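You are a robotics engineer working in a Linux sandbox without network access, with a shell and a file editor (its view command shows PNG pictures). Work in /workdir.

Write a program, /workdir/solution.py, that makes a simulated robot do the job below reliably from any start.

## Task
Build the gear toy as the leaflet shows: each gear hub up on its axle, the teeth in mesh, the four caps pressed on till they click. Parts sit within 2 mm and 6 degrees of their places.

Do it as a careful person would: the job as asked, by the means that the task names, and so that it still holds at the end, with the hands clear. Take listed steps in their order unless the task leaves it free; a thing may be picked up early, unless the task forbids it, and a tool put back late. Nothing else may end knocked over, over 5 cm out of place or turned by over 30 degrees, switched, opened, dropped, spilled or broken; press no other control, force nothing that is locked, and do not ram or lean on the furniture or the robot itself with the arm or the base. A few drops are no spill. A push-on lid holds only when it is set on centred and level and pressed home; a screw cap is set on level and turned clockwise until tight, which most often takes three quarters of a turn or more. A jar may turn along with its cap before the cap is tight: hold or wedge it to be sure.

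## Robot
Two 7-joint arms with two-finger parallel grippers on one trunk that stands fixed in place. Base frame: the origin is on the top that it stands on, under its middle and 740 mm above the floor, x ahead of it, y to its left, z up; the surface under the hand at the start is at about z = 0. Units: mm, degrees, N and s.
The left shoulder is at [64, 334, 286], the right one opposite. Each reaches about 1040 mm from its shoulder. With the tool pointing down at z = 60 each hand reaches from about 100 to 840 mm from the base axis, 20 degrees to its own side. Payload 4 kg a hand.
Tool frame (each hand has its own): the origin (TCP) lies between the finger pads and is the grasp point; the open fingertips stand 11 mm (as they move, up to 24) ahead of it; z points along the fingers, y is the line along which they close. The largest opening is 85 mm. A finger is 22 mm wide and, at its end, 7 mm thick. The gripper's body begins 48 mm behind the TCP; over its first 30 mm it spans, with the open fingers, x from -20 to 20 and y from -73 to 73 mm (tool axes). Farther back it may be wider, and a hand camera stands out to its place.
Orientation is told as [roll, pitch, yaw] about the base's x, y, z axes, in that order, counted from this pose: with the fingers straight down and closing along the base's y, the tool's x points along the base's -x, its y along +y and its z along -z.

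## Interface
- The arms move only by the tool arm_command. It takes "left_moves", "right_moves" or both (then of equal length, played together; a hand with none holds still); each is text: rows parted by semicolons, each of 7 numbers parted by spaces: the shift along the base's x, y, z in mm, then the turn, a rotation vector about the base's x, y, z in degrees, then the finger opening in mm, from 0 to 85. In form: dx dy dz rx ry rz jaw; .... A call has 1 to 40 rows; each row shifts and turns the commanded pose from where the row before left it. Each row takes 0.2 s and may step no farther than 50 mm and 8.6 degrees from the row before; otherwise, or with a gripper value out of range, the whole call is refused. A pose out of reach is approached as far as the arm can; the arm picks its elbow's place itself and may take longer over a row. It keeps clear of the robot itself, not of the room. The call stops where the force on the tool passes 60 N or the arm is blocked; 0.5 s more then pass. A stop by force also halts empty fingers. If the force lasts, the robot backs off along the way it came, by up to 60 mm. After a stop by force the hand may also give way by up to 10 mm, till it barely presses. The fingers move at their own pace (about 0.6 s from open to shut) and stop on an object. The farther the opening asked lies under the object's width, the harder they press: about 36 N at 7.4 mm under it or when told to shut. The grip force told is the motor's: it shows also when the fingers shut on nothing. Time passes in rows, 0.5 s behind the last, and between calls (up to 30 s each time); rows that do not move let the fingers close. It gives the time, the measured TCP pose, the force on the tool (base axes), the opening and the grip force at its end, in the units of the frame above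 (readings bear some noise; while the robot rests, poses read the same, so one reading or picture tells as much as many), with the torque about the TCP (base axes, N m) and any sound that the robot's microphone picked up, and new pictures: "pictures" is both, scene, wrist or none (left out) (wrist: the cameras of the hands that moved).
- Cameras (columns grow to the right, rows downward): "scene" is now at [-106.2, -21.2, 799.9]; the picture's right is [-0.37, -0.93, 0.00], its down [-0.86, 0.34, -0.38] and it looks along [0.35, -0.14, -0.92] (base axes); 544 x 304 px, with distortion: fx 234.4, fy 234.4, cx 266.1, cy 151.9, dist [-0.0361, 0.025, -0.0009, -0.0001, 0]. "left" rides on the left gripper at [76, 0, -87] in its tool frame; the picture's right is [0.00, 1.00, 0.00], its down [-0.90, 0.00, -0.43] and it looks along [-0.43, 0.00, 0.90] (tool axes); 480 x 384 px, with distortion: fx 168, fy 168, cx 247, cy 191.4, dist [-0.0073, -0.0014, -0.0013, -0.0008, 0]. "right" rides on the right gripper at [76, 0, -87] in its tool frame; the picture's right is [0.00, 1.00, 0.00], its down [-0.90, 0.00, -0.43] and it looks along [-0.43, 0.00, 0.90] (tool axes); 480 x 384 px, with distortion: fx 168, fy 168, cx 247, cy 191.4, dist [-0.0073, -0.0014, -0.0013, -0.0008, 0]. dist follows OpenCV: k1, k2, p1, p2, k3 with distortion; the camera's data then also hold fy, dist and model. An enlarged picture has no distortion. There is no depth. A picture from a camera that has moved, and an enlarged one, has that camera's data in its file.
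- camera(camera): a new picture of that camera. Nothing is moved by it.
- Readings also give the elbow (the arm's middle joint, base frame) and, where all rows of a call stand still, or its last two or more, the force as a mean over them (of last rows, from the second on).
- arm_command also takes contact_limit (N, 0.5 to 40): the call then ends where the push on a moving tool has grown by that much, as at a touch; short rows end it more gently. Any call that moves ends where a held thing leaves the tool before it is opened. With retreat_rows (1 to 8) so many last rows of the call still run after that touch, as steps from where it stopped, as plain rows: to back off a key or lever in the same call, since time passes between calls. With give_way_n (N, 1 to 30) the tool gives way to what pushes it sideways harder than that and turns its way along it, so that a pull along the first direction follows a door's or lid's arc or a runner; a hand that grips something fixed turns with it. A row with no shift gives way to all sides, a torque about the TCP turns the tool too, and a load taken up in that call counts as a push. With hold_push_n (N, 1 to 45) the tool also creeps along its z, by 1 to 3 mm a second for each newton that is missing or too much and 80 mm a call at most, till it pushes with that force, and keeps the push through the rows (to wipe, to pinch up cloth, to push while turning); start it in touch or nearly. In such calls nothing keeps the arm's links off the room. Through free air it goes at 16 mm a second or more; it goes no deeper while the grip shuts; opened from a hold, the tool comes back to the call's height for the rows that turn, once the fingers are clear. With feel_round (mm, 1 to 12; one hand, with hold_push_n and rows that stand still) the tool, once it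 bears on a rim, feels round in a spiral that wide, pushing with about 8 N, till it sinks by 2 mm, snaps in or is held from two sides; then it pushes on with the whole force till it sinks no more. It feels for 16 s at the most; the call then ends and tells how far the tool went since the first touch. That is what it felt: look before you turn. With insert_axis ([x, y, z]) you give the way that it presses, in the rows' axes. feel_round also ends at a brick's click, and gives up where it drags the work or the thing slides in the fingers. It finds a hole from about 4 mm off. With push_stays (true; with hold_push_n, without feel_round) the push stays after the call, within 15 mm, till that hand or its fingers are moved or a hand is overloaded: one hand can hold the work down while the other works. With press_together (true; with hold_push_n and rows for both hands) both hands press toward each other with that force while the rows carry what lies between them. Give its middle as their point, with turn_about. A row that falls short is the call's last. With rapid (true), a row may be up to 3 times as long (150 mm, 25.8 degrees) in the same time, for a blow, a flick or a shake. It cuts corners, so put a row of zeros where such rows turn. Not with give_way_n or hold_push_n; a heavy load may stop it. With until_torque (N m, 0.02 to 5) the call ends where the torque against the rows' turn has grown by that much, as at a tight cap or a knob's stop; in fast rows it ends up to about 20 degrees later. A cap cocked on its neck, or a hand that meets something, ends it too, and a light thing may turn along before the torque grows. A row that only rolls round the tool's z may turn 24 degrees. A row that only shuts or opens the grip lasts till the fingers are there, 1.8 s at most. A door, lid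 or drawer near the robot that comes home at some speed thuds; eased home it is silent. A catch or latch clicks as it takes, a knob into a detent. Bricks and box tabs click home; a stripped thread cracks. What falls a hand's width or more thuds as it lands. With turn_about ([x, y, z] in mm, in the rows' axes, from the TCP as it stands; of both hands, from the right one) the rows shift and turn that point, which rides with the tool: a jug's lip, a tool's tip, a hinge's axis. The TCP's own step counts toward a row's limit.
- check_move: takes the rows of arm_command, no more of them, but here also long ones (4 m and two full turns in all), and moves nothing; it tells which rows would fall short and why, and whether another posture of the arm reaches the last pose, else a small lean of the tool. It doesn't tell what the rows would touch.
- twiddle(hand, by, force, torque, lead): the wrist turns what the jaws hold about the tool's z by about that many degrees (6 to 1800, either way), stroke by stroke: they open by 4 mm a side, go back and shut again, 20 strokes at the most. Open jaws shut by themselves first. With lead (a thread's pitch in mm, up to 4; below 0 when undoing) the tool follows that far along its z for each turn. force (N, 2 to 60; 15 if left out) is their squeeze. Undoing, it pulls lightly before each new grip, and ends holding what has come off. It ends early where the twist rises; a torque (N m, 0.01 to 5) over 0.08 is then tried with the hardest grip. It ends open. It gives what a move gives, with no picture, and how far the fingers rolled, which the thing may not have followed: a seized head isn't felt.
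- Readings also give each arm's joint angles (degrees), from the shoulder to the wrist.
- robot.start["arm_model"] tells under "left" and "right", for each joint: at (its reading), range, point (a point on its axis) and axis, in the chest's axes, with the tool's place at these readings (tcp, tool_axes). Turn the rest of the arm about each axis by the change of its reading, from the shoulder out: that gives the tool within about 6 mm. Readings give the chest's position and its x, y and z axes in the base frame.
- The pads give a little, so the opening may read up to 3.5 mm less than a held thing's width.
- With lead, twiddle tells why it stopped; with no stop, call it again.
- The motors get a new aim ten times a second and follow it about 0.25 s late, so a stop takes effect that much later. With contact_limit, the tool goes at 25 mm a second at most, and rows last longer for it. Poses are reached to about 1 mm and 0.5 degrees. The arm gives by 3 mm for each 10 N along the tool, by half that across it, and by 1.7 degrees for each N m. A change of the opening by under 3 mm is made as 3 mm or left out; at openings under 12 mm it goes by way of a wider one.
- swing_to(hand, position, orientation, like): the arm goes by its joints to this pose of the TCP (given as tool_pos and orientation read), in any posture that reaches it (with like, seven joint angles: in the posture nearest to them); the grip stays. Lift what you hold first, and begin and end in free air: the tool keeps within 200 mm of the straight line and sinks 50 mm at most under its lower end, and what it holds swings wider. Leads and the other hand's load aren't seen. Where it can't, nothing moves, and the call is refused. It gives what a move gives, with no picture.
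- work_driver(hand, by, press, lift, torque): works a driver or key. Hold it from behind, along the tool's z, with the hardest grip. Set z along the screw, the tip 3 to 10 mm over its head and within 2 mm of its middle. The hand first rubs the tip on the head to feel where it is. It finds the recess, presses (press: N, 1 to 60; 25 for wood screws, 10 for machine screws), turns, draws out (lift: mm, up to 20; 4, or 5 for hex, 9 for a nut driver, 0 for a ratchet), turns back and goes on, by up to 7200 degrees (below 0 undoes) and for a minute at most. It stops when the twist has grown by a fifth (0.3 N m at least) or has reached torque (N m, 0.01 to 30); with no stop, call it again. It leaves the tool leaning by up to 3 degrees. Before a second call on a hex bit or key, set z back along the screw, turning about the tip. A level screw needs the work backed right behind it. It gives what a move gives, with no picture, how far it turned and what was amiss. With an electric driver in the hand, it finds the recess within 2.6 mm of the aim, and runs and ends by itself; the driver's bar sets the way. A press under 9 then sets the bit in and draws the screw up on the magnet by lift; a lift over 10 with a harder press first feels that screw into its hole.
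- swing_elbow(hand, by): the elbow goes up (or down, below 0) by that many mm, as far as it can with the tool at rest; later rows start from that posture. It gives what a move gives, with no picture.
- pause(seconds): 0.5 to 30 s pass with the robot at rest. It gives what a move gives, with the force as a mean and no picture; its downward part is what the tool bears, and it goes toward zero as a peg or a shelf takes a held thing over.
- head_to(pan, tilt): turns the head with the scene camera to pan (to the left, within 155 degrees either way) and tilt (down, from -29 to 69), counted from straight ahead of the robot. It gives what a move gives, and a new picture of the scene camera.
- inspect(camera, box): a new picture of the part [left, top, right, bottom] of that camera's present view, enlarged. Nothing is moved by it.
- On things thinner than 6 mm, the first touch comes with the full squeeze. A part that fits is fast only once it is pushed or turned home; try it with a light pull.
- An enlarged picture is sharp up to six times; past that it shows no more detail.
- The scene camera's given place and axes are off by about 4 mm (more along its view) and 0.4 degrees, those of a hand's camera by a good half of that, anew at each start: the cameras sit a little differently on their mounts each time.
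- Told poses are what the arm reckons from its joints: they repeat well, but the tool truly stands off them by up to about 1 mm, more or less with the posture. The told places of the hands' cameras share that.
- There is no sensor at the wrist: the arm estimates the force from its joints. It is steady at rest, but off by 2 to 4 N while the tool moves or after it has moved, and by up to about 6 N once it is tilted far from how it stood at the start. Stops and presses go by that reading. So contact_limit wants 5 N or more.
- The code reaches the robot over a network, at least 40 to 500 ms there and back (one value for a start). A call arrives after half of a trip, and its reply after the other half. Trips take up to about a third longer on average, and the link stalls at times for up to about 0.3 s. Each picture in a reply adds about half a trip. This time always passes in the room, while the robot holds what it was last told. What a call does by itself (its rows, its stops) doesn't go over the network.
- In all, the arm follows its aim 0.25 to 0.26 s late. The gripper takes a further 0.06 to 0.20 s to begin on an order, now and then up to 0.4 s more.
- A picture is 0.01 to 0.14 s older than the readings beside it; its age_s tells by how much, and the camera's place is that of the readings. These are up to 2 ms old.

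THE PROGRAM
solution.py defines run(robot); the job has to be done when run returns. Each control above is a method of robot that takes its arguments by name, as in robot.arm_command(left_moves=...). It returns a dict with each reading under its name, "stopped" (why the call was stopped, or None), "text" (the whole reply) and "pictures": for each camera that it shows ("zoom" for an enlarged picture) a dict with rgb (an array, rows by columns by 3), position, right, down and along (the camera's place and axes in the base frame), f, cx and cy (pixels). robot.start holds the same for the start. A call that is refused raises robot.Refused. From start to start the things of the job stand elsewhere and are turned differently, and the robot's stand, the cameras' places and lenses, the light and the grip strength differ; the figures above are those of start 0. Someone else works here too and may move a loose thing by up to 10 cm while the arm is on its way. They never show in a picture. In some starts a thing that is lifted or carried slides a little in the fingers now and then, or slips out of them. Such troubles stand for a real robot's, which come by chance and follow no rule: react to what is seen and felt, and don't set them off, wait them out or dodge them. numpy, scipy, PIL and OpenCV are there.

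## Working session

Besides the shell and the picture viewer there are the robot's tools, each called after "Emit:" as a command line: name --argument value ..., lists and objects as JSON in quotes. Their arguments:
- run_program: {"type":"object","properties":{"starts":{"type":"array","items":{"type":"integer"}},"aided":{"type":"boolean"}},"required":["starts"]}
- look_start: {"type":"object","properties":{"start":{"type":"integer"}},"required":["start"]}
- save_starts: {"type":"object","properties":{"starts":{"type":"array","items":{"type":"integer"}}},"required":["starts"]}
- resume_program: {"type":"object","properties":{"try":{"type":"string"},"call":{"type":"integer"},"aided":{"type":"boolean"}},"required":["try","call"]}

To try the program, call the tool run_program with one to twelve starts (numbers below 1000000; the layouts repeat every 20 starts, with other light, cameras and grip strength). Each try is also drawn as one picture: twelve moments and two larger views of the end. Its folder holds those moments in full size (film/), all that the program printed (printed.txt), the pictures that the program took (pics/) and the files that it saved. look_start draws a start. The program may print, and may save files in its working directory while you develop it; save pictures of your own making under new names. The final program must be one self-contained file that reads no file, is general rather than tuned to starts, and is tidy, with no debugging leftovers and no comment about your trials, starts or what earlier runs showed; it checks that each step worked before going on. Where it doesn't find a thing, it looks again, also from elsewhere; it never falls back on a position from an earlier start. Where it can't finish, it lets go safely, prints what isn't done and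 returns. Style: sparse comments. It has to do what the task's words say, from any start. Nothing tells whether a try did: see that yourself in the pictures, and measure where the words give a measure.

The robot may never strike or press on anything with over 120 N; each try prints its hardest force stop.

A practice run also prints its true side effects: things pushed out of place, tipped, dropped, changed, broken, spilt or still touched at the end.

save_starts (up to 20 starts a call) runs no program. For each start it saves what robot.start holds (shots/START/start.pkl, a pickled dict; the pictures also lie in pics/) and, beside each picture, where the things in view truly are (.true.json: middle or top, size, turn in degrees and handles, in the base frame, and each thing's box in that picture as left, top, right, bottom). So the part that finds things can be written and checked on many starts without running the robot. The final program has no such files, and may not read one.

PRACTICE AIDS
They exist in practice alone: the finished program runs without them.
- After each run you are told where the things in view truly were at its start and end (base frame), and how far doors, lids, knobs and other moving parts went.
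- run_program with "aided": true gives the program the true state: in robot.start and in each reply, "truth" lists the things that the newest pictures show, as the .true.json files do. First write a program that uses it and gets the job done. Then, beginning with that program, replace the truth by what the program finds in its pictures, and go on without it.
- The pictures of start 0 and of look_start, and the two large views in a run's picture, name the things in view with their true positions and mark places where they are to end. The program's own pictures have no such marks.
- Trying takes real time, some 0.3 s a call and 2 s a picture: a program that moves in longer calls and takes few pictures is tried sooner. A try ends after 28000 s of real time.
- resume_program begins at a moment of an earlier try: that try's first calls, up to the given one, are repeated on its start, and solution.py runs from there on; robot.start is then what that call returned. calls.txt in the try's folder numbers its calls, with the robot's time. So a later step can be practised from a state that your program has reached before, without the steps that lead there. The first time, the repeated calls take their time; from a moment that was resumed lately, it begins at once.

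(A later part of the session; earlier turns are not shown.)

```bash
cd /workdir && python3 summ.py runs/017*
```

```text
== runs/017_start0
S
 #39 red: id1.00 c R(0.99 -0.60 0.30 31.46) 25.0 R(0.99 z47.0 y-88) 0.1 => z22.7 y-88 1.00
 #68 yel: id1.00 c DOWN R(1.00 2.35 0.33 33.15) id1.00 c R(1.00 -0.33 0.32 31.84) 24.9 R(1.00 z46.8 y109) 0.0 => z22.8 y-85 1.00
 #120 blu: id1.00 c L(1.00 -0.23 0.16 31.64) 25.4 L(1.00 z47.7 y98) 0.2 => z22.8 y-92 0.97
 #154 gre: id1.00 c R(1.00 -0.09 0.28 31.93) 24.7 R(1.00 z46.8 y62) 0.2 => z22.7 y-96 1.00 cap 52.27 0.23
 #188 cap: id1.00 c R(1.00 0.18 0.26 26.34) 3.3 SNAP -0.1 => z22.6 y-87 1.00 cap 43.89 1.00
 #215 cap: id1.00 c L(0.94 -0.02 0.21 26.11) 3.1 SNAP -0.5 => z23.0 y-85 0.91 cap 43.84 0.98
 #244 cap: id1.00 c DOWN R(0.77 8.59 0.36 27.05) id1.00 c L(0.94 -0.58 0.19 26.13) 3.9 SNAP -0.5 => z22.8 y-92 0.97 cap 43.55 1.00
 #298 cap: id1.00 c R(0.92 -0.37 0.36 26.32) 2.9 SNAP -0.7 => z22.9 y-96 0.95 cap 43.77 0.95
 CRANK => z22.8 y-87 1.00
== runs/017_start10
S
 #41 red: id0.96 c L(0.95 -0.60 0.08 31.80) 24.7 L(0.95 z46.8 y71) -0.0 => z23.1 y71 0.98
 #70 yel: id0.96 c L(0.99 -0.43 0.24 32.57) 24.7 L(0.98 z46.8 y19) -0.1 => z22.5 y73 0.99
 #101 blu: id0.96 c R(0.96 -0.13 -0.19 31.95) 25.5 R(0.96 z47.2 y106) 0.7 => z23.1 y66 0.92
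 #135 gre: id0.97 c R(0.98 -0.78 -0.15 31.68) 24.5 R(0.98 z46.7 y-115) 0.1 => z22.7 y65 1.00 cap 44.74 0.17
 #166 cap: id1.00 c R(1.00 -0.14 -0.18 26.22) 3.8 SNAP -0.4 => z22.8 y71 1.00 cap 44.24 1.00
 #193 cap: id0.97 c L(1.00 -0.06 0.15 26.16) 3.5 SNAP -0.2 => z23.6 y73 0.93 cap 43.86 0.87
 #224 cap: id1.00 c R(1.00 -0.06 -0.13 26.11) 3.0 SNAP 0.4 => z23.5 y66 0.95 cap 44.37 1.00
 #255 cap: id1.00 c R(1.00 -0.02 -0.15 25.46) 4.2 SNAP 0.6 => z23.0 y65 0.97 cap 44.06 1.00
 CRANK => z22.7 y71 0.99
== runs/017_start11
S
 #40 red: id1.00 c R(1.00 -0.15 -0.15 31.53) 25.4 R(1.00 z47.5 y-94) 0.5 => z22.7 y-95 1.00
 #70 yel: id1.00 c R(1.00 -0.16 -0.16 31.73) 25.1 R(1.00 z47.0 y20) 0.0 => z22.5 y-92 1.00
 #101 blu: id1.00 c DOWN L(1.00 1.32 -0.20 32.85) id1.00 c R(1.00 -0.59 -0.13 32.04) 24.8 R(1.00 z47.1 y-4) 0.3 => z22.8 y-98 0.99
 #162 gre: id1.00 c R(0.99 -0.43 -0.13 31.72) 24.3 R(1.00 z46.2 y77) 0.2 => z22.7 y-103 1.00 cap 48.33 0.12
 #193 cap: id1.00 c L(1.00 0.23 -0.10 25.81) 3.9 SNAP -1.8 => z23.0 y-95 1.00 cap 44.09 1.00
 #224 cap: id1.00 c R(0.97 0.40 -0.13 26.16) 3.5 SNAP -3.4 => z22.7 y-92 0.93 cap 43.47 0.95
 #255 cap: id1.00 c L(1.00 0.34 -0.16 24.95) 3.5 -0.2 SNAP -2.8 => z23.3 y-98 0.99 cap 44.16 1.00
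 #287 cap: id1.00 c L(1.00 -0.16 -0.18 25.72) 3.6 -2.9 SNAP -4.1 ! the left hand could not rise S id(0.30 z7.83 87.7)
 #373 cap: ! no cap part is to be seen S id(0.28 z8.57 89.9)
 #431 cap: ! no cap part is to be seen S id(0.30 z8.57 [40.09 83.95])
 #489 cap: ! no cap part is to be seen S id(0.28 z9.19 [  7.31 -92.3 ])
 #547 cap: ! no cap part is to be seen S id(0.30 z8.69 88.9)
 #605 cap: ! no cap part is to be seen S id(0.28 z9.87 89.9)
 #663 cap: ! no cap part is to be seen S id(0.30 z8.51 [-83.69 -27.68])
 #721 cap: ! no cap part is to be seen S id(0.28 z8.58 [-8.07 88.31])
 #779 cap: ! no cap part is to be seen S id(0.28 z8.56 [-7.93 88.36])
 #837 cap: ! no cap part is to be seen
== runs/017_start12
S
 #38 red: id0.99 c SLIP ! the red part is not in the fingers S
 #63 red: id0.99 c L(0.99 -0.61 0.30 31.36) 25.3 L(0.98 z47.0 y-89) 0.3 => z22.7 y-88 1.00
 #93 yel: id1.00 c R(0.99 0.11 0.20 31.85) 24.5 R(0.99 z46.3 y104) 0.3 => z22.4 y-78 1.00
 #129 blu: id0.98 c DOWN L(1.00 5.19 0.38 33.18) id1.00 c R(0.99 -0.49 0.21 31.51) 24.6 R(0.99 z46.7 y-16) 0.6 => z23.2 y-82 0.99
 #190 gre: id0.98 c L(0.99 -0.30 0.30 31.37) 24.4 L(0.99 z46.6 y-169) 0.7 => z22.9 y-92 1.00 cap 48.23 0.28
 #225 cap: id1.00 c L(0.94 -0.08 0.36 26.15) 3.3 -3.6 -3.9 SNAP -3.8 => z22.7 y-98 1.00 cap 43.91 1.00
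 #254 cap: id1.00 c L(0.97 0.33 0.34 26.33) 3.5 -3.5 -3.9 SNAP -4.3 => z23.1 y-78 0.94 cap 44.02 0.95
 #283 cap: id0.98 c L(0.97 -0.04 0.31 25.92) 2.8 SNAP -1.5 => z23.2 y-82 0.96 cap 44.23 1.00
 #310 cap: id0.98 c DOWN L(0.93 7.65 0.45 28.12) id1.00 c R(1.00 0.26 0.29 26.31) 3.5 -3.2 -3.2 SNAP -3.5 => z22.8 y-92 0.95 cap 43.71 0.97
 CRANK => z22.9 y-98 1.00 c
 CRANK => z22.8 y-123 1.00 c
 CRANK => z22.9 y-93 1.00 c
 CRANK => z22.7 y-91 1.00
== runs/017_start14
S
 #42 red: id1.00 c DOWN L(0.99 2.23 0.17 33.05) id1.00 c L(1.00 -0.43 0.22 31.32) 24.6 L(0.99 z46.4 y1) 0.2 => z22.5 y1 1.00
 #90 yel: id0.99 c R(1.00 -0.86 0.45 31.51) 25.6 R(0.99 z47.5 y142) 0.0 => z22.8 y4 1.00
 #124 blu: id0.99 c R(0.99 0.10 0.27 31.75) 24.8 R(1.00 z46.9 y91) 0.4 => z23.1 y-4 0.96
 #155 gre: id0.98 c R(0.99 -0.67 0.34 31.20) 25.6 R(0.99 z47.6 y106) 0.2 => z23.1 y-5 1.00 cap 47.55 0.12
 #186 cap: id1.00 c L(0.91 0.15 0.25 26.47) 3.8 SNAP -0.7 => z22.6 y1 1.00 cap 43.87 1.00
 #218 cap: id1.00 c R(1.00 -0.38 0.33 25.99) 4.2 SNAP -2.6 => z23.5 y5 0.93 cap 43.77 1.00
 #248 cap: id1.00 c L(0.94 0.25 0.22 25.68) 3.5 SNAP -0.4 => z23.4 y-4 0.97 cap 44.24 1.00
 #278 cap: id1.00 c DOWN L(0.88 5.70 0.24 28.68) id1.00 c R(0.97 -0.24 0.29 26.43) 3.0 SNAP -1.3 => z22.7 y-5 0.95 cap 43.61 1.00
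 CRANK => z22.2 y1 1.00
== runs/017_start5
S
 #39 red: id1.00 c R(1.00 0.00 0.47 32.11) 24.8 R(1.00 z47.0 y178) 0.2 => z22.5 y179 1.00
 #70 yel: ! the right arm found no way id1.00 c DOWN R(0.99 5.17 0.43 34.48) id1.00 c L(0.96 -0.52 0.40 31.96) 24.6 L(0.96 z46.9 y117) 0.0 => z22.6 y-179 1.00
 #127 blu: id1.00 c R(0.99 -0.26 0.42 32.24) 25.4 R(0.97 z47.3 y-72) 0.1 => z22.9 y175 0.96
 #163 gre: id1.00 c R(0.97 -0.02 0.48 31.76) 24.7 R(0.96 z46.6 y-10) 0.1 => z22.5 y170 1.00 cap 44.58 0.30
 #194 cap: id0.98 c R(0.97 0.22 0.48 25.90) 3.0 SNAP -0.6 => z22.8 y179 1.00 cap 44.01 1.00
 #221 cap: id0.98 c DOWN L(0.85 1.66 0.43 28.92) id0.98 c R(1.00 -0.24 0.50 26.12) 3.1 SNAP -1.1 => z23.1 y-179 0.93 cap 43.82 0.97
 #278 cap: id0.98 c R(1.00 0.43 0.52 26.10) 3.1 SNAP -2.3 => z23.0 y175 0.97 cap 43.90 1.00
 #305 cap: ! no hand gets at the cap part S
 #314 cap: ! no hand gets at the cap part S
 #321 cap: ! no hand gets at the cap part S
 #328 cap: ! no hand gets at the cap part S
 #335 cap: ! no hand gets at the cap part S
 #342 cap: ! no hand gets at the cap part S
 #349 cap: ! no hand gets at the cap part S
 #356 cap: ! no hand gets at the cap part S
 #363 cap: ! no hand gets at the cap part S
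 #370 cap: ! no hand gets at the cap part
```

```bash
cd /workdir && wc -l src/*.py && cat mk.sh && cat src/a_head.py && cat src/b_see.py
```

```text
  142 src/a_head.py
  440 src/b_see.py
  184 src/d_arm.py
  155 src/e_room.py
  639 src/f_job.py
   22 src/y_exp.py
   73 src/z_dev.py
 1655 total
#!/bin/bash
cd /workdir; cat src/a_head.py src/b_see.py > solution.py; printf '\n\n' >> solution.py; cat src/d_arm.py src/e_room.py src/f_job.py >> solution.py
[ "$1" = exp ] && cat src/y_exp.py >> solution.py
[ "$1" = final ] || cat src/z_dev.py >> solution.py
python3 -c "exec(open('solution.py').read())"
"""Builds the gear toy: red, yellow, blue and green gear in mesh, then the four caps."""
from collections import namedtuple
from contextlib import suppress
from functools import cache
from itertools import permutations, product

import cv2
import numpy as np
from scipy import ndimage as ndi
from scipy.optimize import least_squares
from scipy.spatial.transform import Rotation

# The kit, in mm. A part's origin is the middle of its underside.
COLOURS = ("red", "yellow", "blue", "green")
TEETH = {"red": 22, "yellow": 13, "blue": 19, "green": 16}
MODULE, PLATE, HUB_R, HUB_TOP, HOLE_R, HUB_FLATS = 3.0, 6.0, 11.0, 20.0, 4.25, 16
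CRANK_AT, CRANK_R, CRANK_TOP = 23.0, 5.5, 33.0
CAP_R, CAP_TOP = 8.5, 17.0
CAP_PROFILE = ((8.5, 0.0), (8.5, 14.0), (7.0, 15.8), (4.8, 17.0))
BOARD_HALF, BOARD_TOP, BOARD_CORNER = np.array([112.5, 60.0]), 20.0, 14.0
AXLES = {"red": (-60.6, -5.9), "yellow": (-15.82, 22.08), "blue": (23.75, -5.62), "green": (69.48, 20.78)}
AXLE_R, AXLE_TOP, WASHER_R, SEAT = 4.0, 52.0, 9.15, 22.0
CAP_SEAT = 43.5
LEAFLET_HALF, LEAFLET_DEPTH, LEAFLET_TOP, LEAFLET_LEAN = 210.0, 195.0, 265.0, np.radians(28)

# The robot.
TIP = 24.0
WRIST = 310.0
UPPER_ARM, FOREARM = 421.0, 314.0
MAST_R, FOOT_R = 35.0, 52.0
DOWN = np.diag([-1.0, 1.0, -1.0])
X, Y, Z = np.eye(3)

# Heights: the lowest that a swing may go, a carried part's underside, and the hand's look from above its grip.
SWING_FLOOR, CARRY, HOVER = 61.0, 68.0, 90.0


class Setback(Exception):
    """A step did not work; the job goes on from a fresh look."""


class NoWay(Setback):
    """An arm does not get to a pose; other poses may do."""


def unit(v):
    return v / np.maximum(np.linalg.norm(v, axis=-1, keepdims=True), 1e-9)


def wrap(angle, period=360.0):
    return (angle + period / 2) % period - period / 2


def bearing(v):
    return np.degrees(np.arctan2(v[1], v[0]))


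def turn(axis, degrees=1.0):
    return cv2.Rodrigues(np.radians(degrees) * np.asarray(axis, float))[0]


def tipped(heading, degrees):
    """The rotation that leans the vertical toward a heading."""
    return turn(turn(Z, heading)[:, 1], degrees)


def rotvec(rot):
    return Rotation.from_matrix(rot).as_rotvec(degrees=True)


def ring(radius, z, angles):
    """Points of a level circle, and their counter-clockwise tangents."""
    radius, z, angles = np.broadcast_arrays(radius, z, angles)
    c, s = np.cos(angles), np.sin(angles)
    return np.stack([radius * c, radius * s, z], -1), np.stack([-s, c, 0 * c], -1)


def around(n):
    return np.linspace(0, 2 * np.pi, n, endpoint=False)


class Pose:
    def __init__(self, pos=(0, 0, 0), rot=np.eye(3)):
        self.pos, self.rot = np.array(pos, float), np.array(rot, float)

    @staticmethod
    def level(xy, z=0.0, yaw=0.0):
        return Pose((xy[0], xy[1], z), turn(Z, yaw))

    def __matmul__(self, other):
        return Pose(self.apply(other.pos), self.rot @ other.rot)

    def apply(self, points):
        return np.asarray(points, float) @ self.rot.T + self.pos

    def inverse(self):
        return Pose(-self.rot.T @ self.pos, self.rot.T)

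    def shifted(self, by):
        return Pose(self.pos + by, self.rot)

    def at_height(self, z):
        return Pose((*self.xy, z), self.rot)

    def turned(self, degrees):
        return Pose(self.pos, turn(Z, degrees) @ self.rot)

    def distance(self, other):
        return np.linalg.norm(self.pos - other.pos)

    def angle(self, other):
        return np.linalg.norm(rotvec(self.rot @ other.rot.T))

    @property
    def axis(self):
        return self.rot[:, 2]

    @property
    def xy(self):
        return self.pos[:2]

    @property
    def z(self):
        return self.pos[2]

    @property
    def yaw(self):
        return bearing(self.rot[:, 0])

    @property
    def tilt(self):
        return np.degrees(np.arccos(np.clip(self.rot[2, 2], -1, 1)))


CAMERA_MOUNT = Pose((75.7, 0, -87.6), turn(Y, -25.5) @ turn(Z, 90))


def tool_pose(pos, yaw, lean=0.0):
    """Fingers down; a positive lean moves the wrist away from the camera's side."""
    return Pose(pos, turn(Z, yaw) @ turn(Y, lean) @ DOWN)


# RGB weights that rise on a colour and vanish on grey; EITHER_WAY takes any change of colour.
TINTS = {"red": (1, -1, 0), "yellow": (0, 1, -1), "blue": (-0.5, -0.5, 1), "green": (-0.5, 1, -0.5)}
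BRIGHT, WOOD, EITHER_WAY = (0.33, 0.33, 0.33), (1, 0, -1), (0, 0, 0)
HUES = {"red": (0, 16), "yellow": (47, 13), "blue": (218, 22), "green": (132, 35)}

Edges = namedtuple("Edges", "points tangents tints")
Matches = namedtuple("Matches", "view points pixels normals tried")
Fit = namedtuple("Fit", "pose share matches")


def box(low, high):
    return np.array([[x, y, z] for x in (low[0], high[0]) for y in (low[1], high[1]) for z in (low[2], high[2])], float)


def drum(radius, bottom, top, xy=(0, 0)):
    return ring(radius, np.array([[bottom], [top]]), around(20))[0].reshape(-1, 3) + (*xy, 0)


class View:
    """A picture with its camera's pose, and the solids known to stand in front of the work."""

    def __init__(self, picture, error=Pose(), screens=()):
        self.image = picture["rgb"].astype(np.float32)
        self.f, self.centre = picture["f"], np.array([picture["cx"], picture["cy"]])
        self.told = Pose(picture["position"], Rotation.from_matrix(
            np.array([picture["right"], picture["down"], picture["along"]]).T).as_matrix())
        self.pose = self.told @ error
        self.screens = list(screens)
        self.size = np.array(self.image.shape[1::-1])

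    def local(self, points):
        return (points - self.pose.pos) @ self.pose.rot

    def project(self, points):
        q = self.local(points)
        return q[..., :2] / np.maximum(q[..., 2:], 1.0) * self.f + self.centre

    def sample(self, pixels):
        pixels = np.clip(pixels, -9, 9999).astype(np.float32)
        return cv2.remap(self.image, pixels[..., 0], pixels[..., 1], cv2.INTER_LINEAR)

    def cut(self, solid):
        """The piece of a convex solid that lies ahead of the camera."""
        depth = self.local(solid)[:, 2] - 20
        ahead, behind = solid[depth > 0], solid[depth <= 0]
        share = depth[depth > 0, None] / (depth[depth > 0, None] - depth[depth <= 0])
        return np.vstack([ahead, *(ahead[:, None] + share[..., None] * (behind - ahead[:, None]))])

    def in_line(self, point, z):
        """Where the line of sight through a point is at a given height."""
        return point + (point - self.pose.pos) * (z - point[2]) / (point[2] - self.pose.z)

    def shows(self, points, solids=(), margin=3):
        """Which points lie within the picture and are not covered by a convex solid."""
        free = np.full(self.size[::-1], 255, np.uint8)
        for solid in (*self.screens, *solids):
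            ahead = self.cut(solid)
            if len(ahead):
                hull = cv2.convexHull(self.project(ahead).astype(np.int32))
                cv2.fillConvexPoly(free, hull, 0)
                cv2.polylines(free, [hull], True, 0, 2 * margin)
        pixels = self.project(points)
        inside = ((pixels > margin) & (pixels < self.size - 1 - margin)).all(-1)
        u, v = np.moveaxis(np.where(inside[..., None], pixels, 0).astype(int), -1, 0)
        return inside & (free[v, u] > 0)

    def scale(self, point):
        return self.f / max(self.local(point)[2], 1.0)


class Plan:
    """A view redrawn as a map of a level plane, with colours relative to the table's grey."""

    def __init__(self, view, z, low, high, step=1.0):
        self.low, self.step, self.z = np.array(low, float), step, z
        x, y = np.meshgrid(np.arange(low[0], high[0], step), np.arange(low[1], high[1], step), indexing="ij")
        points = np.stack([x, y, np.full_like(x, z)], -1)
        self.valid = view.shows(points, margin=1)
        rgb = view.sample(view.project(points)) + 4
        seen = rgb[self.valid] if self.valid.any() else np.ones((1, 3))
        grey = np.median(seen[seen.sum(1) >= 0.4 * np.percentile(seen.sum(1), 80)], 0)
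        self.rgb = np.where(self.valid[..., None], rgb / grey, 1).astype(np.float32)
        self.hue, self.saturation, self.value = cv2.split(cv2.cvtColor(self.rgb, cv2.COLOR_RGB2HSV))

    def place(self, index):
        return np.r_[self.low + self.step * np.array(index), self.z]

    def coloured(self, colour, least=0.4):
        middle, spread = HUES[colour]
        least += 0.2 * (colour == "yellow")
        return (np.abs(wrap(self.hue - middle)) < spread) & (self.saturation > least) & (self.value > 0.25)

    def shifter(self, layer, reach):
        """A function that gives the layer as seen at an offset from each cell."""
        pad = int(reach / self.step) + 2
        padded = np.pad(layer.astype(np.float32), pad, mode="edge")

        def shifted(offset):
            i, j = np.rint(np.asarray(offset[:2]) / self.step).astype(int) + pad
            return padded[i:i + layer.shape[0], j:j + layer.shape[1]]
        return shifted

    def best_pose(self, score, yaws):
        best = -np.inf, None
        for yaw in yaws:
            scores = score(turn(Z, yaw))
            index = np.unravel_index(scores.argmax(), scores.shape)
            if scores[index] > best[0]:
                best = scores[index], Pose.level(self.place(index), 0, yaw)
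        return best


def edges(points, tangents, tint, keep=None):
    """Edge points; seen from the camera, the tinted side lies to the left of the tangents."""
    points, tangents = points.reshape(-1, 3), tangents.reshape(-1, 3)
    keep = np.ones(len(points), bool) if keep is None else keep.ravel()
    return Edges(points[keep], tangents[keep], np.tile(np.float32(tint), (keep.sum(), 1)))


def join(parts):
    return Edges(*(np.concatenate(column) for column in zip(*parts)))


def pitch_radius(colour):
    return MODULE * TEETH[colour] / 2


def tip_radius(colour):
    return pitch_radius(colour) + MODULE


def crank_solid():
    return drum(CRANK_R, PLATE, CRANK_TOP, (CRANK_AT, 0))


def gear_solids(colour):
    solids = [drum(tip_radius(colour), 0, PLATE), drum(HUB_R, PLATE, HUB_TOP)]
    return solids + [crank_solid()] * (colour == "red")


def cap_solid():
    radii, heights = np.array(CAP_PROFILE).T
    return ring(radii[:, None], heights[:, None], around(48))[0].reshape(-1, 3)


def facing(view, pose, xy=(0, 0)):
    eye = pose.inverse().apply(view.pose.pos)
    return np.radians(bearing(eye[:2] - xy)), np.linalg.norm(eye[:2] - xy)


def hub_edges(view, pose, colour, xy=(0, 0), z=0.0):
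    """The two arcs where the hub's dark side meets the coloured faces."""
    toward, distance = facing(view, pose, xy)
    angles = toward + np.linspace(-1.1, 1.1, 20 if distance > 35 else 0)
    top, tangents = ring(HUB_R, HUB_TOP, angles)
    foot = ring(HUB_R, PLATE, angles)[0]
    return edges(np.stack([top, foot]) + (*xy, z), np.stack([tangents, -tangents]), TINTS[colour])


def tooth_edges(colour, z):
    n, pitch, pressure = TEETH[colour], pitch_radius(colour), np.radians(25)

    def half_width(radius):
        angle = np.arccos(np.minimum(pitch * np.cos(pressure) / radius, 1))
        return 2.08 / pitch + np.tan(pressure) - pressure - np.tan(angle) + angle

    radii, teeth = pitch + np.array([-2.0, -0.5, 1.0, 2.2]), around(n)[:, None]
    parts = [edges(*ring(pitch - 1.25 * MODULE, z, teeth + np.pi / n), TINTS[colour])]
    for side in (1, -1):
        a, b = (ring(r, z, teeth + side * half_width(r))[0] for r in (radii, radii - 0.01 * side))
        parts.append(edges(a, unit(b - a), TINTS[colour]))
    return join(parts)


def gear_model(colour, on_axle=False, covers=()):
    teeth = tooth_edges(colour, PLATE)

    def model(view, pose):
        tall = [pose.apply(solid) for solid in gear_solids(colour)[1:]]
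        seen = view.shows(pose.apply(teeth.points), [*tall, *covers])
        rest = [hub_edges(view, pose, colour)]
        if not on_axle:
            points, tangents = ring(HOLE_R, HUB_TOP, around(20))
            rest.append(edges(points, -tangents, TINTS[colour]))
        rest = join(rest)
        clear = view.shows(pose.apply(rest.points), tall[1:])
        return join([Edges(*(c[seen] for c in teeth)), Edges(*(c[clear] for c in rest))])
    return model


def outline_edges(view, pose, solid, tint, count=60):
    """The silhouette of a convex solid."""
    pixels = view.project(pose.apply(solid))
    order = cv2.convexHull(pixels.astype(np.float32), clockwise=True, returnPoints=False).ravel()
    order = np.r_[order, order[0]]
    length = np.r_[0, np.cumsum(np.linalg.norm(np.diff(pixels[order], axis=0), axis=1))]
    marks = (np.arange(count) + 0.5) / count * length[-1]
    a, b = (np.stack([np.interp(marks + d, length, solid[order, k]) for k in range(3)], 1)
            for d in (0, 0.002 * length[-1]))
    return edges(a, unit(b - a), tint)


def cap_model(tint):
    solid = cap_solid()

    def model(view, pose):
        outline = outline_edges(view, pose, solid, tint)
        seen = view.shows(pose.apply(outline.points))
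        return Edges(*(column[seen] for column in outline))
    return model


def board_outline(z, spacing=8.0):
    parts = []
    for k in range(4):
        along, out = turn(Z, 90 * k)[:, :2].T
        half = abs(along[:2] @ BOARD_HALF) - BOARD_CORNER - 2
        steps = np.linspace(-half, half, int(2 * half / spacing))[:, None]
        points = steps * along - out * abs(out[:2] @ BOARD_HALF) + z * Z
        parts.append(edges(points, np.tile(along, (len(points), 1)), BRIGHT))
    return join(parts)


def axle_pose(colour, z=SEAT, yaw=0.0):
    return Pose.level(AXLES[colour], z, yaw)


def board_model(gears, caps):
    """The board with what sits on it; gears maps a colour to its turn on the board."""
    outline = board_outline(BOARD_TOP)
    solids = {c: [drum(AXLE_R, SEAT, AXLE_TOP, AXLES[c])] for c in COLOURS}
    for colour, yaw in gears.items():
        solids[colour] += [axle_pose(colour, SEAT, yaw).apply(solid) for solid in gear_solids(colour)]
    for colour in caps:
        solids[colour].append(axle_pose(colour, CAP_SEAT).apply(cap_solid()))

    def model(view, pose):
        parts = [(outline, sum(solids.values(), []))]
        for colour, xy in AXLES.items():
            covers = [solid for c in COLOURS if c != colour for solid in solids[c]]
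            if colour in gears:
                covers += solids["red"][3:4] * (colour == "red")
                parts.append((hub_edges(view, pose, colour, xy, SEAT), covers))
            else:
                points, tangents = ring(WASHER_R, SEAT - 0.4, around(32))
                parts.append((edges(points + (*xy, 0), tangents, TINTS[colour]), covers + solids[colour]))
            if colour not in caps:
                pin = np.vstack([drum(AXLE_R, SEAT, AXLE_TOP - 1, xy), drum(AXLE_R - 1, SEAT, AXLE_TOP, xy)])
                side = outline_edges(view, pose, pin, EITHER_WAY, 60)
                lowest = CAP_SEAT + 2 if colour in gears else SEAT + 12
                parts.append((edges(side.points, side.tangents, EITHER_WAY, side.points[:, 2] > lowest), []))
        kept = []
        for part, covers in parts:
            seen = view.shows(pose.apply(part.points), [pose.apply(solid) for solid in covers])
            kept.append(Edges(*(column[seen] for column in part)))
        return join(kept)
    return model


def match(view, model, pose, reach):
    """Looks across each edge of the model, reach mm either way, for the edge in the picture."""
    points, tangents, tints = model(view, pose)
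    pixels = view.project(pose.apply(points))
    if len(points) < 8:
        return Matches(view, points[:0], pixels[:0], pixels[:0], len(points))
    along = unit(view.project(pose.apply(points + 0.05 * tangents)) - pixels)
    normals = np.stack([-along[:, 1], along[:, 0]], 1)
    scale = view.scale(pose.pos)
    reach = max(reach * scale, 2.5)
    steps = np.arange(-np.ceil(reach) - 3, np.ceil(reach) + 3.1, 0.5)
    across = pixels[:, None] + steps[:, None] * normals[:, None]
    profile = np.mean([view.sample(across + k * along[:, None]) for k in (-1, 0, 1)], 0)
    slope = ndi.gaussian_filter1d(profile, 2.0, axis=1, order=1, mode="nearest") * 2
    fall = np.where(tints.any(1)[:, None], -(slope * tints[:, None]).sum(2), np.linalg.norm(slope, axis=2) / 1.7)
    peaks = (fall[:, 1:-1] > fall[:, :-2]) & (fall[:, 1:-1] >= fall[:, 2:]) & (np.abs(steps[1:-1]) <= reach)
    best = (peaks * fall[:, 1:-1] * (1 - 0.5 * np.abs(steps[1:-1]) / reach)).argmax(1)
    rows = np.arange(len(points))
    before, top, after = (fall[rows, best + k] for k in range(3))
    found = peaks[rows, best] & (top > 1.5) & (top > 0.12 * np.percentile(top, 75))
    found &= ((across > 0) & (across < view.size - 1)).all((1, 2))
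    offset = steps[best + 1] + 0.25 * (before - after) / np.minimum(before - 2 * top + after, -1e-6)
    return Matches(view, points[found], (pixels + offset[:, None] * normals)[found], normals[found], len(points))


def misses(matches, pose):
    return ((matches.view.project(pose.apply(matches.points)) - matches.pixels) * matches.normals).sum(1)


def nudged(pose, twist):
    return Pose(pose.pos + twist[:3], turn(twist[3:]) @ pose.rot)


def fit(views, model, guess, freedom, reaches, frame=np.eye(3), start=None):
    """The pose at which the model's edges lie best on the pictures.

    freedom says how far it may stray from the guess: three shifts and three turns in the given frame."""
    pose = start or guess
    stiffness = np.kron(np.eye(2), frame).T / np.array(freedom)[:, None]
    for reach in reaches:
        found = [match(view, model, pose, reach) for view in views]
        for narrowing in (0.5, 0.3, 0.2, 0.2):
            stray = np.r_[pose.pos - guess.pos, rotvec(pose.rot @ guess.rot.T)]
            normal, pull = stiffness.T @ stiffness, stiffness.T @ stiffness @ stray
            for m in found:
                miss = misses(m, pose)
                jac = np.stack([misses(m, nudged(pose, 0.01 * e)) - miss for e in np.eye(6)], 1) / 0.01
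                spread = max(narrowing * reach * m.view.scale(pose.pos), 0.7)
                weight = 1 / (1 + (miss / spread) ** 2) ** 2 * min(1, 60 / max(len(miss), 1)) / 0.3
                normal += jac.T @ (jac * weight[:, None])
                pull += jac.T @ (miss * weight)
            pose = nudged(pose, -np.linalg.solve(normal, pull))
    hits = sum((np.abs(misses(m, pose)) < max(1.2, 0.3 * m.view.scale(pose.pos))).sum() for m in found)
    return Fit(pose, hits / max(sum(m.tried for m in found), 30), found)


def tooth_search(view, colour, guess, reach, covers=()):
    """Shifts and turns a gear within its plane to where its teeth stand out best; also tells how well."""
    n, pitch = TEETH[colour], pitch_radius(colour)
    angles = around(6 * n)
    circle = ring(pitch + np.array([[-1.5], [0.5]]), PLATE, angles)[0].reshape(-1, 3)
    grid = np.arange(-reach, reach + 0.1, 1.0)
    shifts = np.array([(x, y, 0) for x in grid for y in grid])
    points = guess.apply(shifts[:, None] + circle)
    tint = view.sample(view.project(points)) @ np.float32(TINTS[colour])
    seen = view.shows(points, covers)
    tint = (tint - (tint * seen).sum(1, keepdims=True) / np.maximum(seen.sum(1, keepdims=True), 1)) * seen
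    wave = tint @ np.tile(np.exp(1j * n * angles), 2)
    best = np.abs(wave).argmax()
    return guess @ Pose.level(shifts[best], 0, np.degrees(np.angle(wave[best])) / n), abs(wave[best])


def crank_search(view, pose):
    """Turns the red gear by whole teeth till its crank lies on the one in the picture."""
    options = [pose @ Pose.level((0, 0), 0, yaw) for yaw in np.degrees(around(TEETH["red"]))]
    knob = np.vstack([drum(3.5, z, z + 4, (CRANK_AT, 0)) for z in (14, 22, 28)])
    points = np.array([option.apply(knob) for option in options])
    r, g, b = np.moveaxis(np.log(view.sample(view.project(points)) + 8), -1, 0)
    wood = np.clip(np.minimum(g - b, 0.45 - np.abs(r - g - 0.25)), -0.1, 0.3)
    return options[(wood * view.shows(points)).mean(1).argmax()]


ON_TABLE, TUMBLED = (9, 9, 2.0, 0.3, 0.3, 9), (9, 9, 15, 10, 10, 9)


def fit_gear(view, colour, guess, reach, freedom=ON_TABLE, on_axle=False, covers=(), held_by=None):
    pose = tooth_search(view, colour, guess, reach, covers)[0]
    if colour == "red" and not held_by:
        pose = crank_search(view, pose)
    return fit([view], gear_model(colour, on_axle, covers), pose, freedom, (2.0, 1.2, 0.8, 0.6), (held_by or pose).rot)


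def best_of(fits):
    return max(fits, key=lambda f: f.share)


def fit_tumbled_gear(view, colour, spot):
    """Tries a gear at many slopes and heights on the line of sight through a spot."""
    slopes = [np.eye(3)] + [tipped(heading, slope) for slope in range(12, 61, 12) for heading in range(0, 360, 30)]
    starts = [tooth_search(view, colour, Pose(view.in_line(spot, z) - PLATE * rot[:, 2], rot), 12)
              for z in (14, 36) for rot in slopes]
    starts.sort(key=lambda start: -start[1])
    rough = [fit_gear(view, colour, pose, 1, TUMBLED) for pose, _ in starts[:10]]
    return best_of(fit_gear(view, colour, f.pose, 1, TUMBLED) for f in rough)


def colour_spots(plan, colour):
    area = np.pi * pitch_radius(colour) ** 2
    mask = cv2.morphologyEx(plan.coloured(colour).astype(np.uint8), cv2.MORPH_CLOSE, np.ones((7, 7)))
    _, _, stats, centres = cv2.connectedComponentsWithStats(mask)
    sizes = stats[1:, 4] * plan.step ** 2
    return [plan.place(centre[::-1]) for size, centre in zip(sizes, centres[1:]) if 0.25 * area < size < 2.4 * area]


def wood_spots(plan):
    """Places of cap-sized spots that are more wood-coloured than what lies round them."""
    r, g, b = cv2.split(np.log(cv2.GaussianBlur(plan.rgb, (0, 0), 2.5 / plan.step)))
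    warm = r - b
    beside = plan.shifter(warm, 21)
    contrast = warm - np.sort([beside(p) for p in ring(20, 0, around(12))[0]], 0)[-3]
    contrast *= (g - b > 0.3 * warm) & (g - b < 0.85 * warm) & (warm < 1.2) & (plan.value > 0.3)
    contrast = cv2.GaussianBlur(np.maximum(contrast, 0), (0, 0), 3 / plan.step)
    peaks = (contrast > 0.1) & (contrast == ndi.maximum_filter(contrast, int(15 / plan.step)))
    return [plan.place(index) for index in np.argwhere(peaks)]


def spots_of(plan, kind):
    return wood_spots(plan) if kind == "cap" else colour_spots(plan, kind)


def fit_cap(views, guess, depth=1.0, reaches=(4, 3, 2, 1.2, 0.8)):
    turns = (3, 3, 15) if 5 < guess.tilt < 175 else (0.1, 0.1, 0.1)
    fits = [fit(views, cap_model(tint), guess, (9, 9, depth, *turns), reaches) for tint in (WOOD, EITHER_WAY)]
    return fits[1] if fits[1].share > fits[0].share + 0.1 else fits[0]


def fit_tumbled_cap(view, spot, floors):
    """Tries a cap upright, lying every way and upside down, on floors of given heights."""
    turns = [np.eye(3), *(tipped(heading, 90) for heading in range(0, 360, 30)), tipped(0, 180)]
    starts = [Pose(view.in_line(spot, floor + CAP_R) - CAP_R * rot[:, 2], rot) for floor in floors for rot in turns]
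    return best_of(fit_cap([view], start, 1.5, (6, 4, 3, 2, 1.2, 0.8)) for start in starts)


def fit_upright(view, kind, spot):
    if kind == "cap":
        return fit_cap([view], Pose.level(spot), reaches=(6, 4, 3, 2, 1.2, 0.8))
    return fit_gear(view, kind, Pose.level(spot), 9)


def find_board(view, low, high):
    plan = Plan(view, BOARD_TOP, low, high, 3.0)
    light = plan.shifter(np.log(plan.rgb.mean(2)), 140)
    tinted = {c: plan.shifter(ndi.maximum_filter(plan.coloured(c, 0.25), 5), 140) for c in COLOURS}
    points, tangents, _ = board_outline(0, 18)
    outward = np.cross(tangents, Z)

    def score(rot):
        steps = [np.clip(light(rot @ (p - 5 * n)) - light(rot @ (p + 6 * n)), 0, 0.15) for p, n in zip(points, outward)]
        colours = [tinted[c](rot @ (*AXLES[c], 0)) for c in COLOURS]
        return np.mean(steps, 0) / 0.15 + 0.5 * np.mean(colours, 0)

    best, pose = plan.best_pose(score, range(0, 360, 4))
    return best, pose


def find_leaflet(view, low, high):
    """The middle of the leaflet's foot, with x pointing behind it."""
    plan = Plan(view, 0, low, high, 3.0)
    light = plan.shifter(np.log(plan.rgb.mean(2)), 290)

    def score(rot):
        def step(ys):
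            rises = [np.maximum(light(rot @ (3, y, 0)), light(rot @ (7, y, 0))) - light(rot @ (-4, y, 0)) for y in ys]
            return np.clip(rises, 0, 0.1).mean(0) / 0.1
        beyond = LEAFLET_HALF + np.arange(10, 60, 10)
        return step(np.linspace(-200, 200, 21)) - 0.25 * step(beyond) - 0.25 * step(-beyond)

    best, pose = plan.best_pose(score, np.arange(-21, 22, 1.5))
    return best, pose
```

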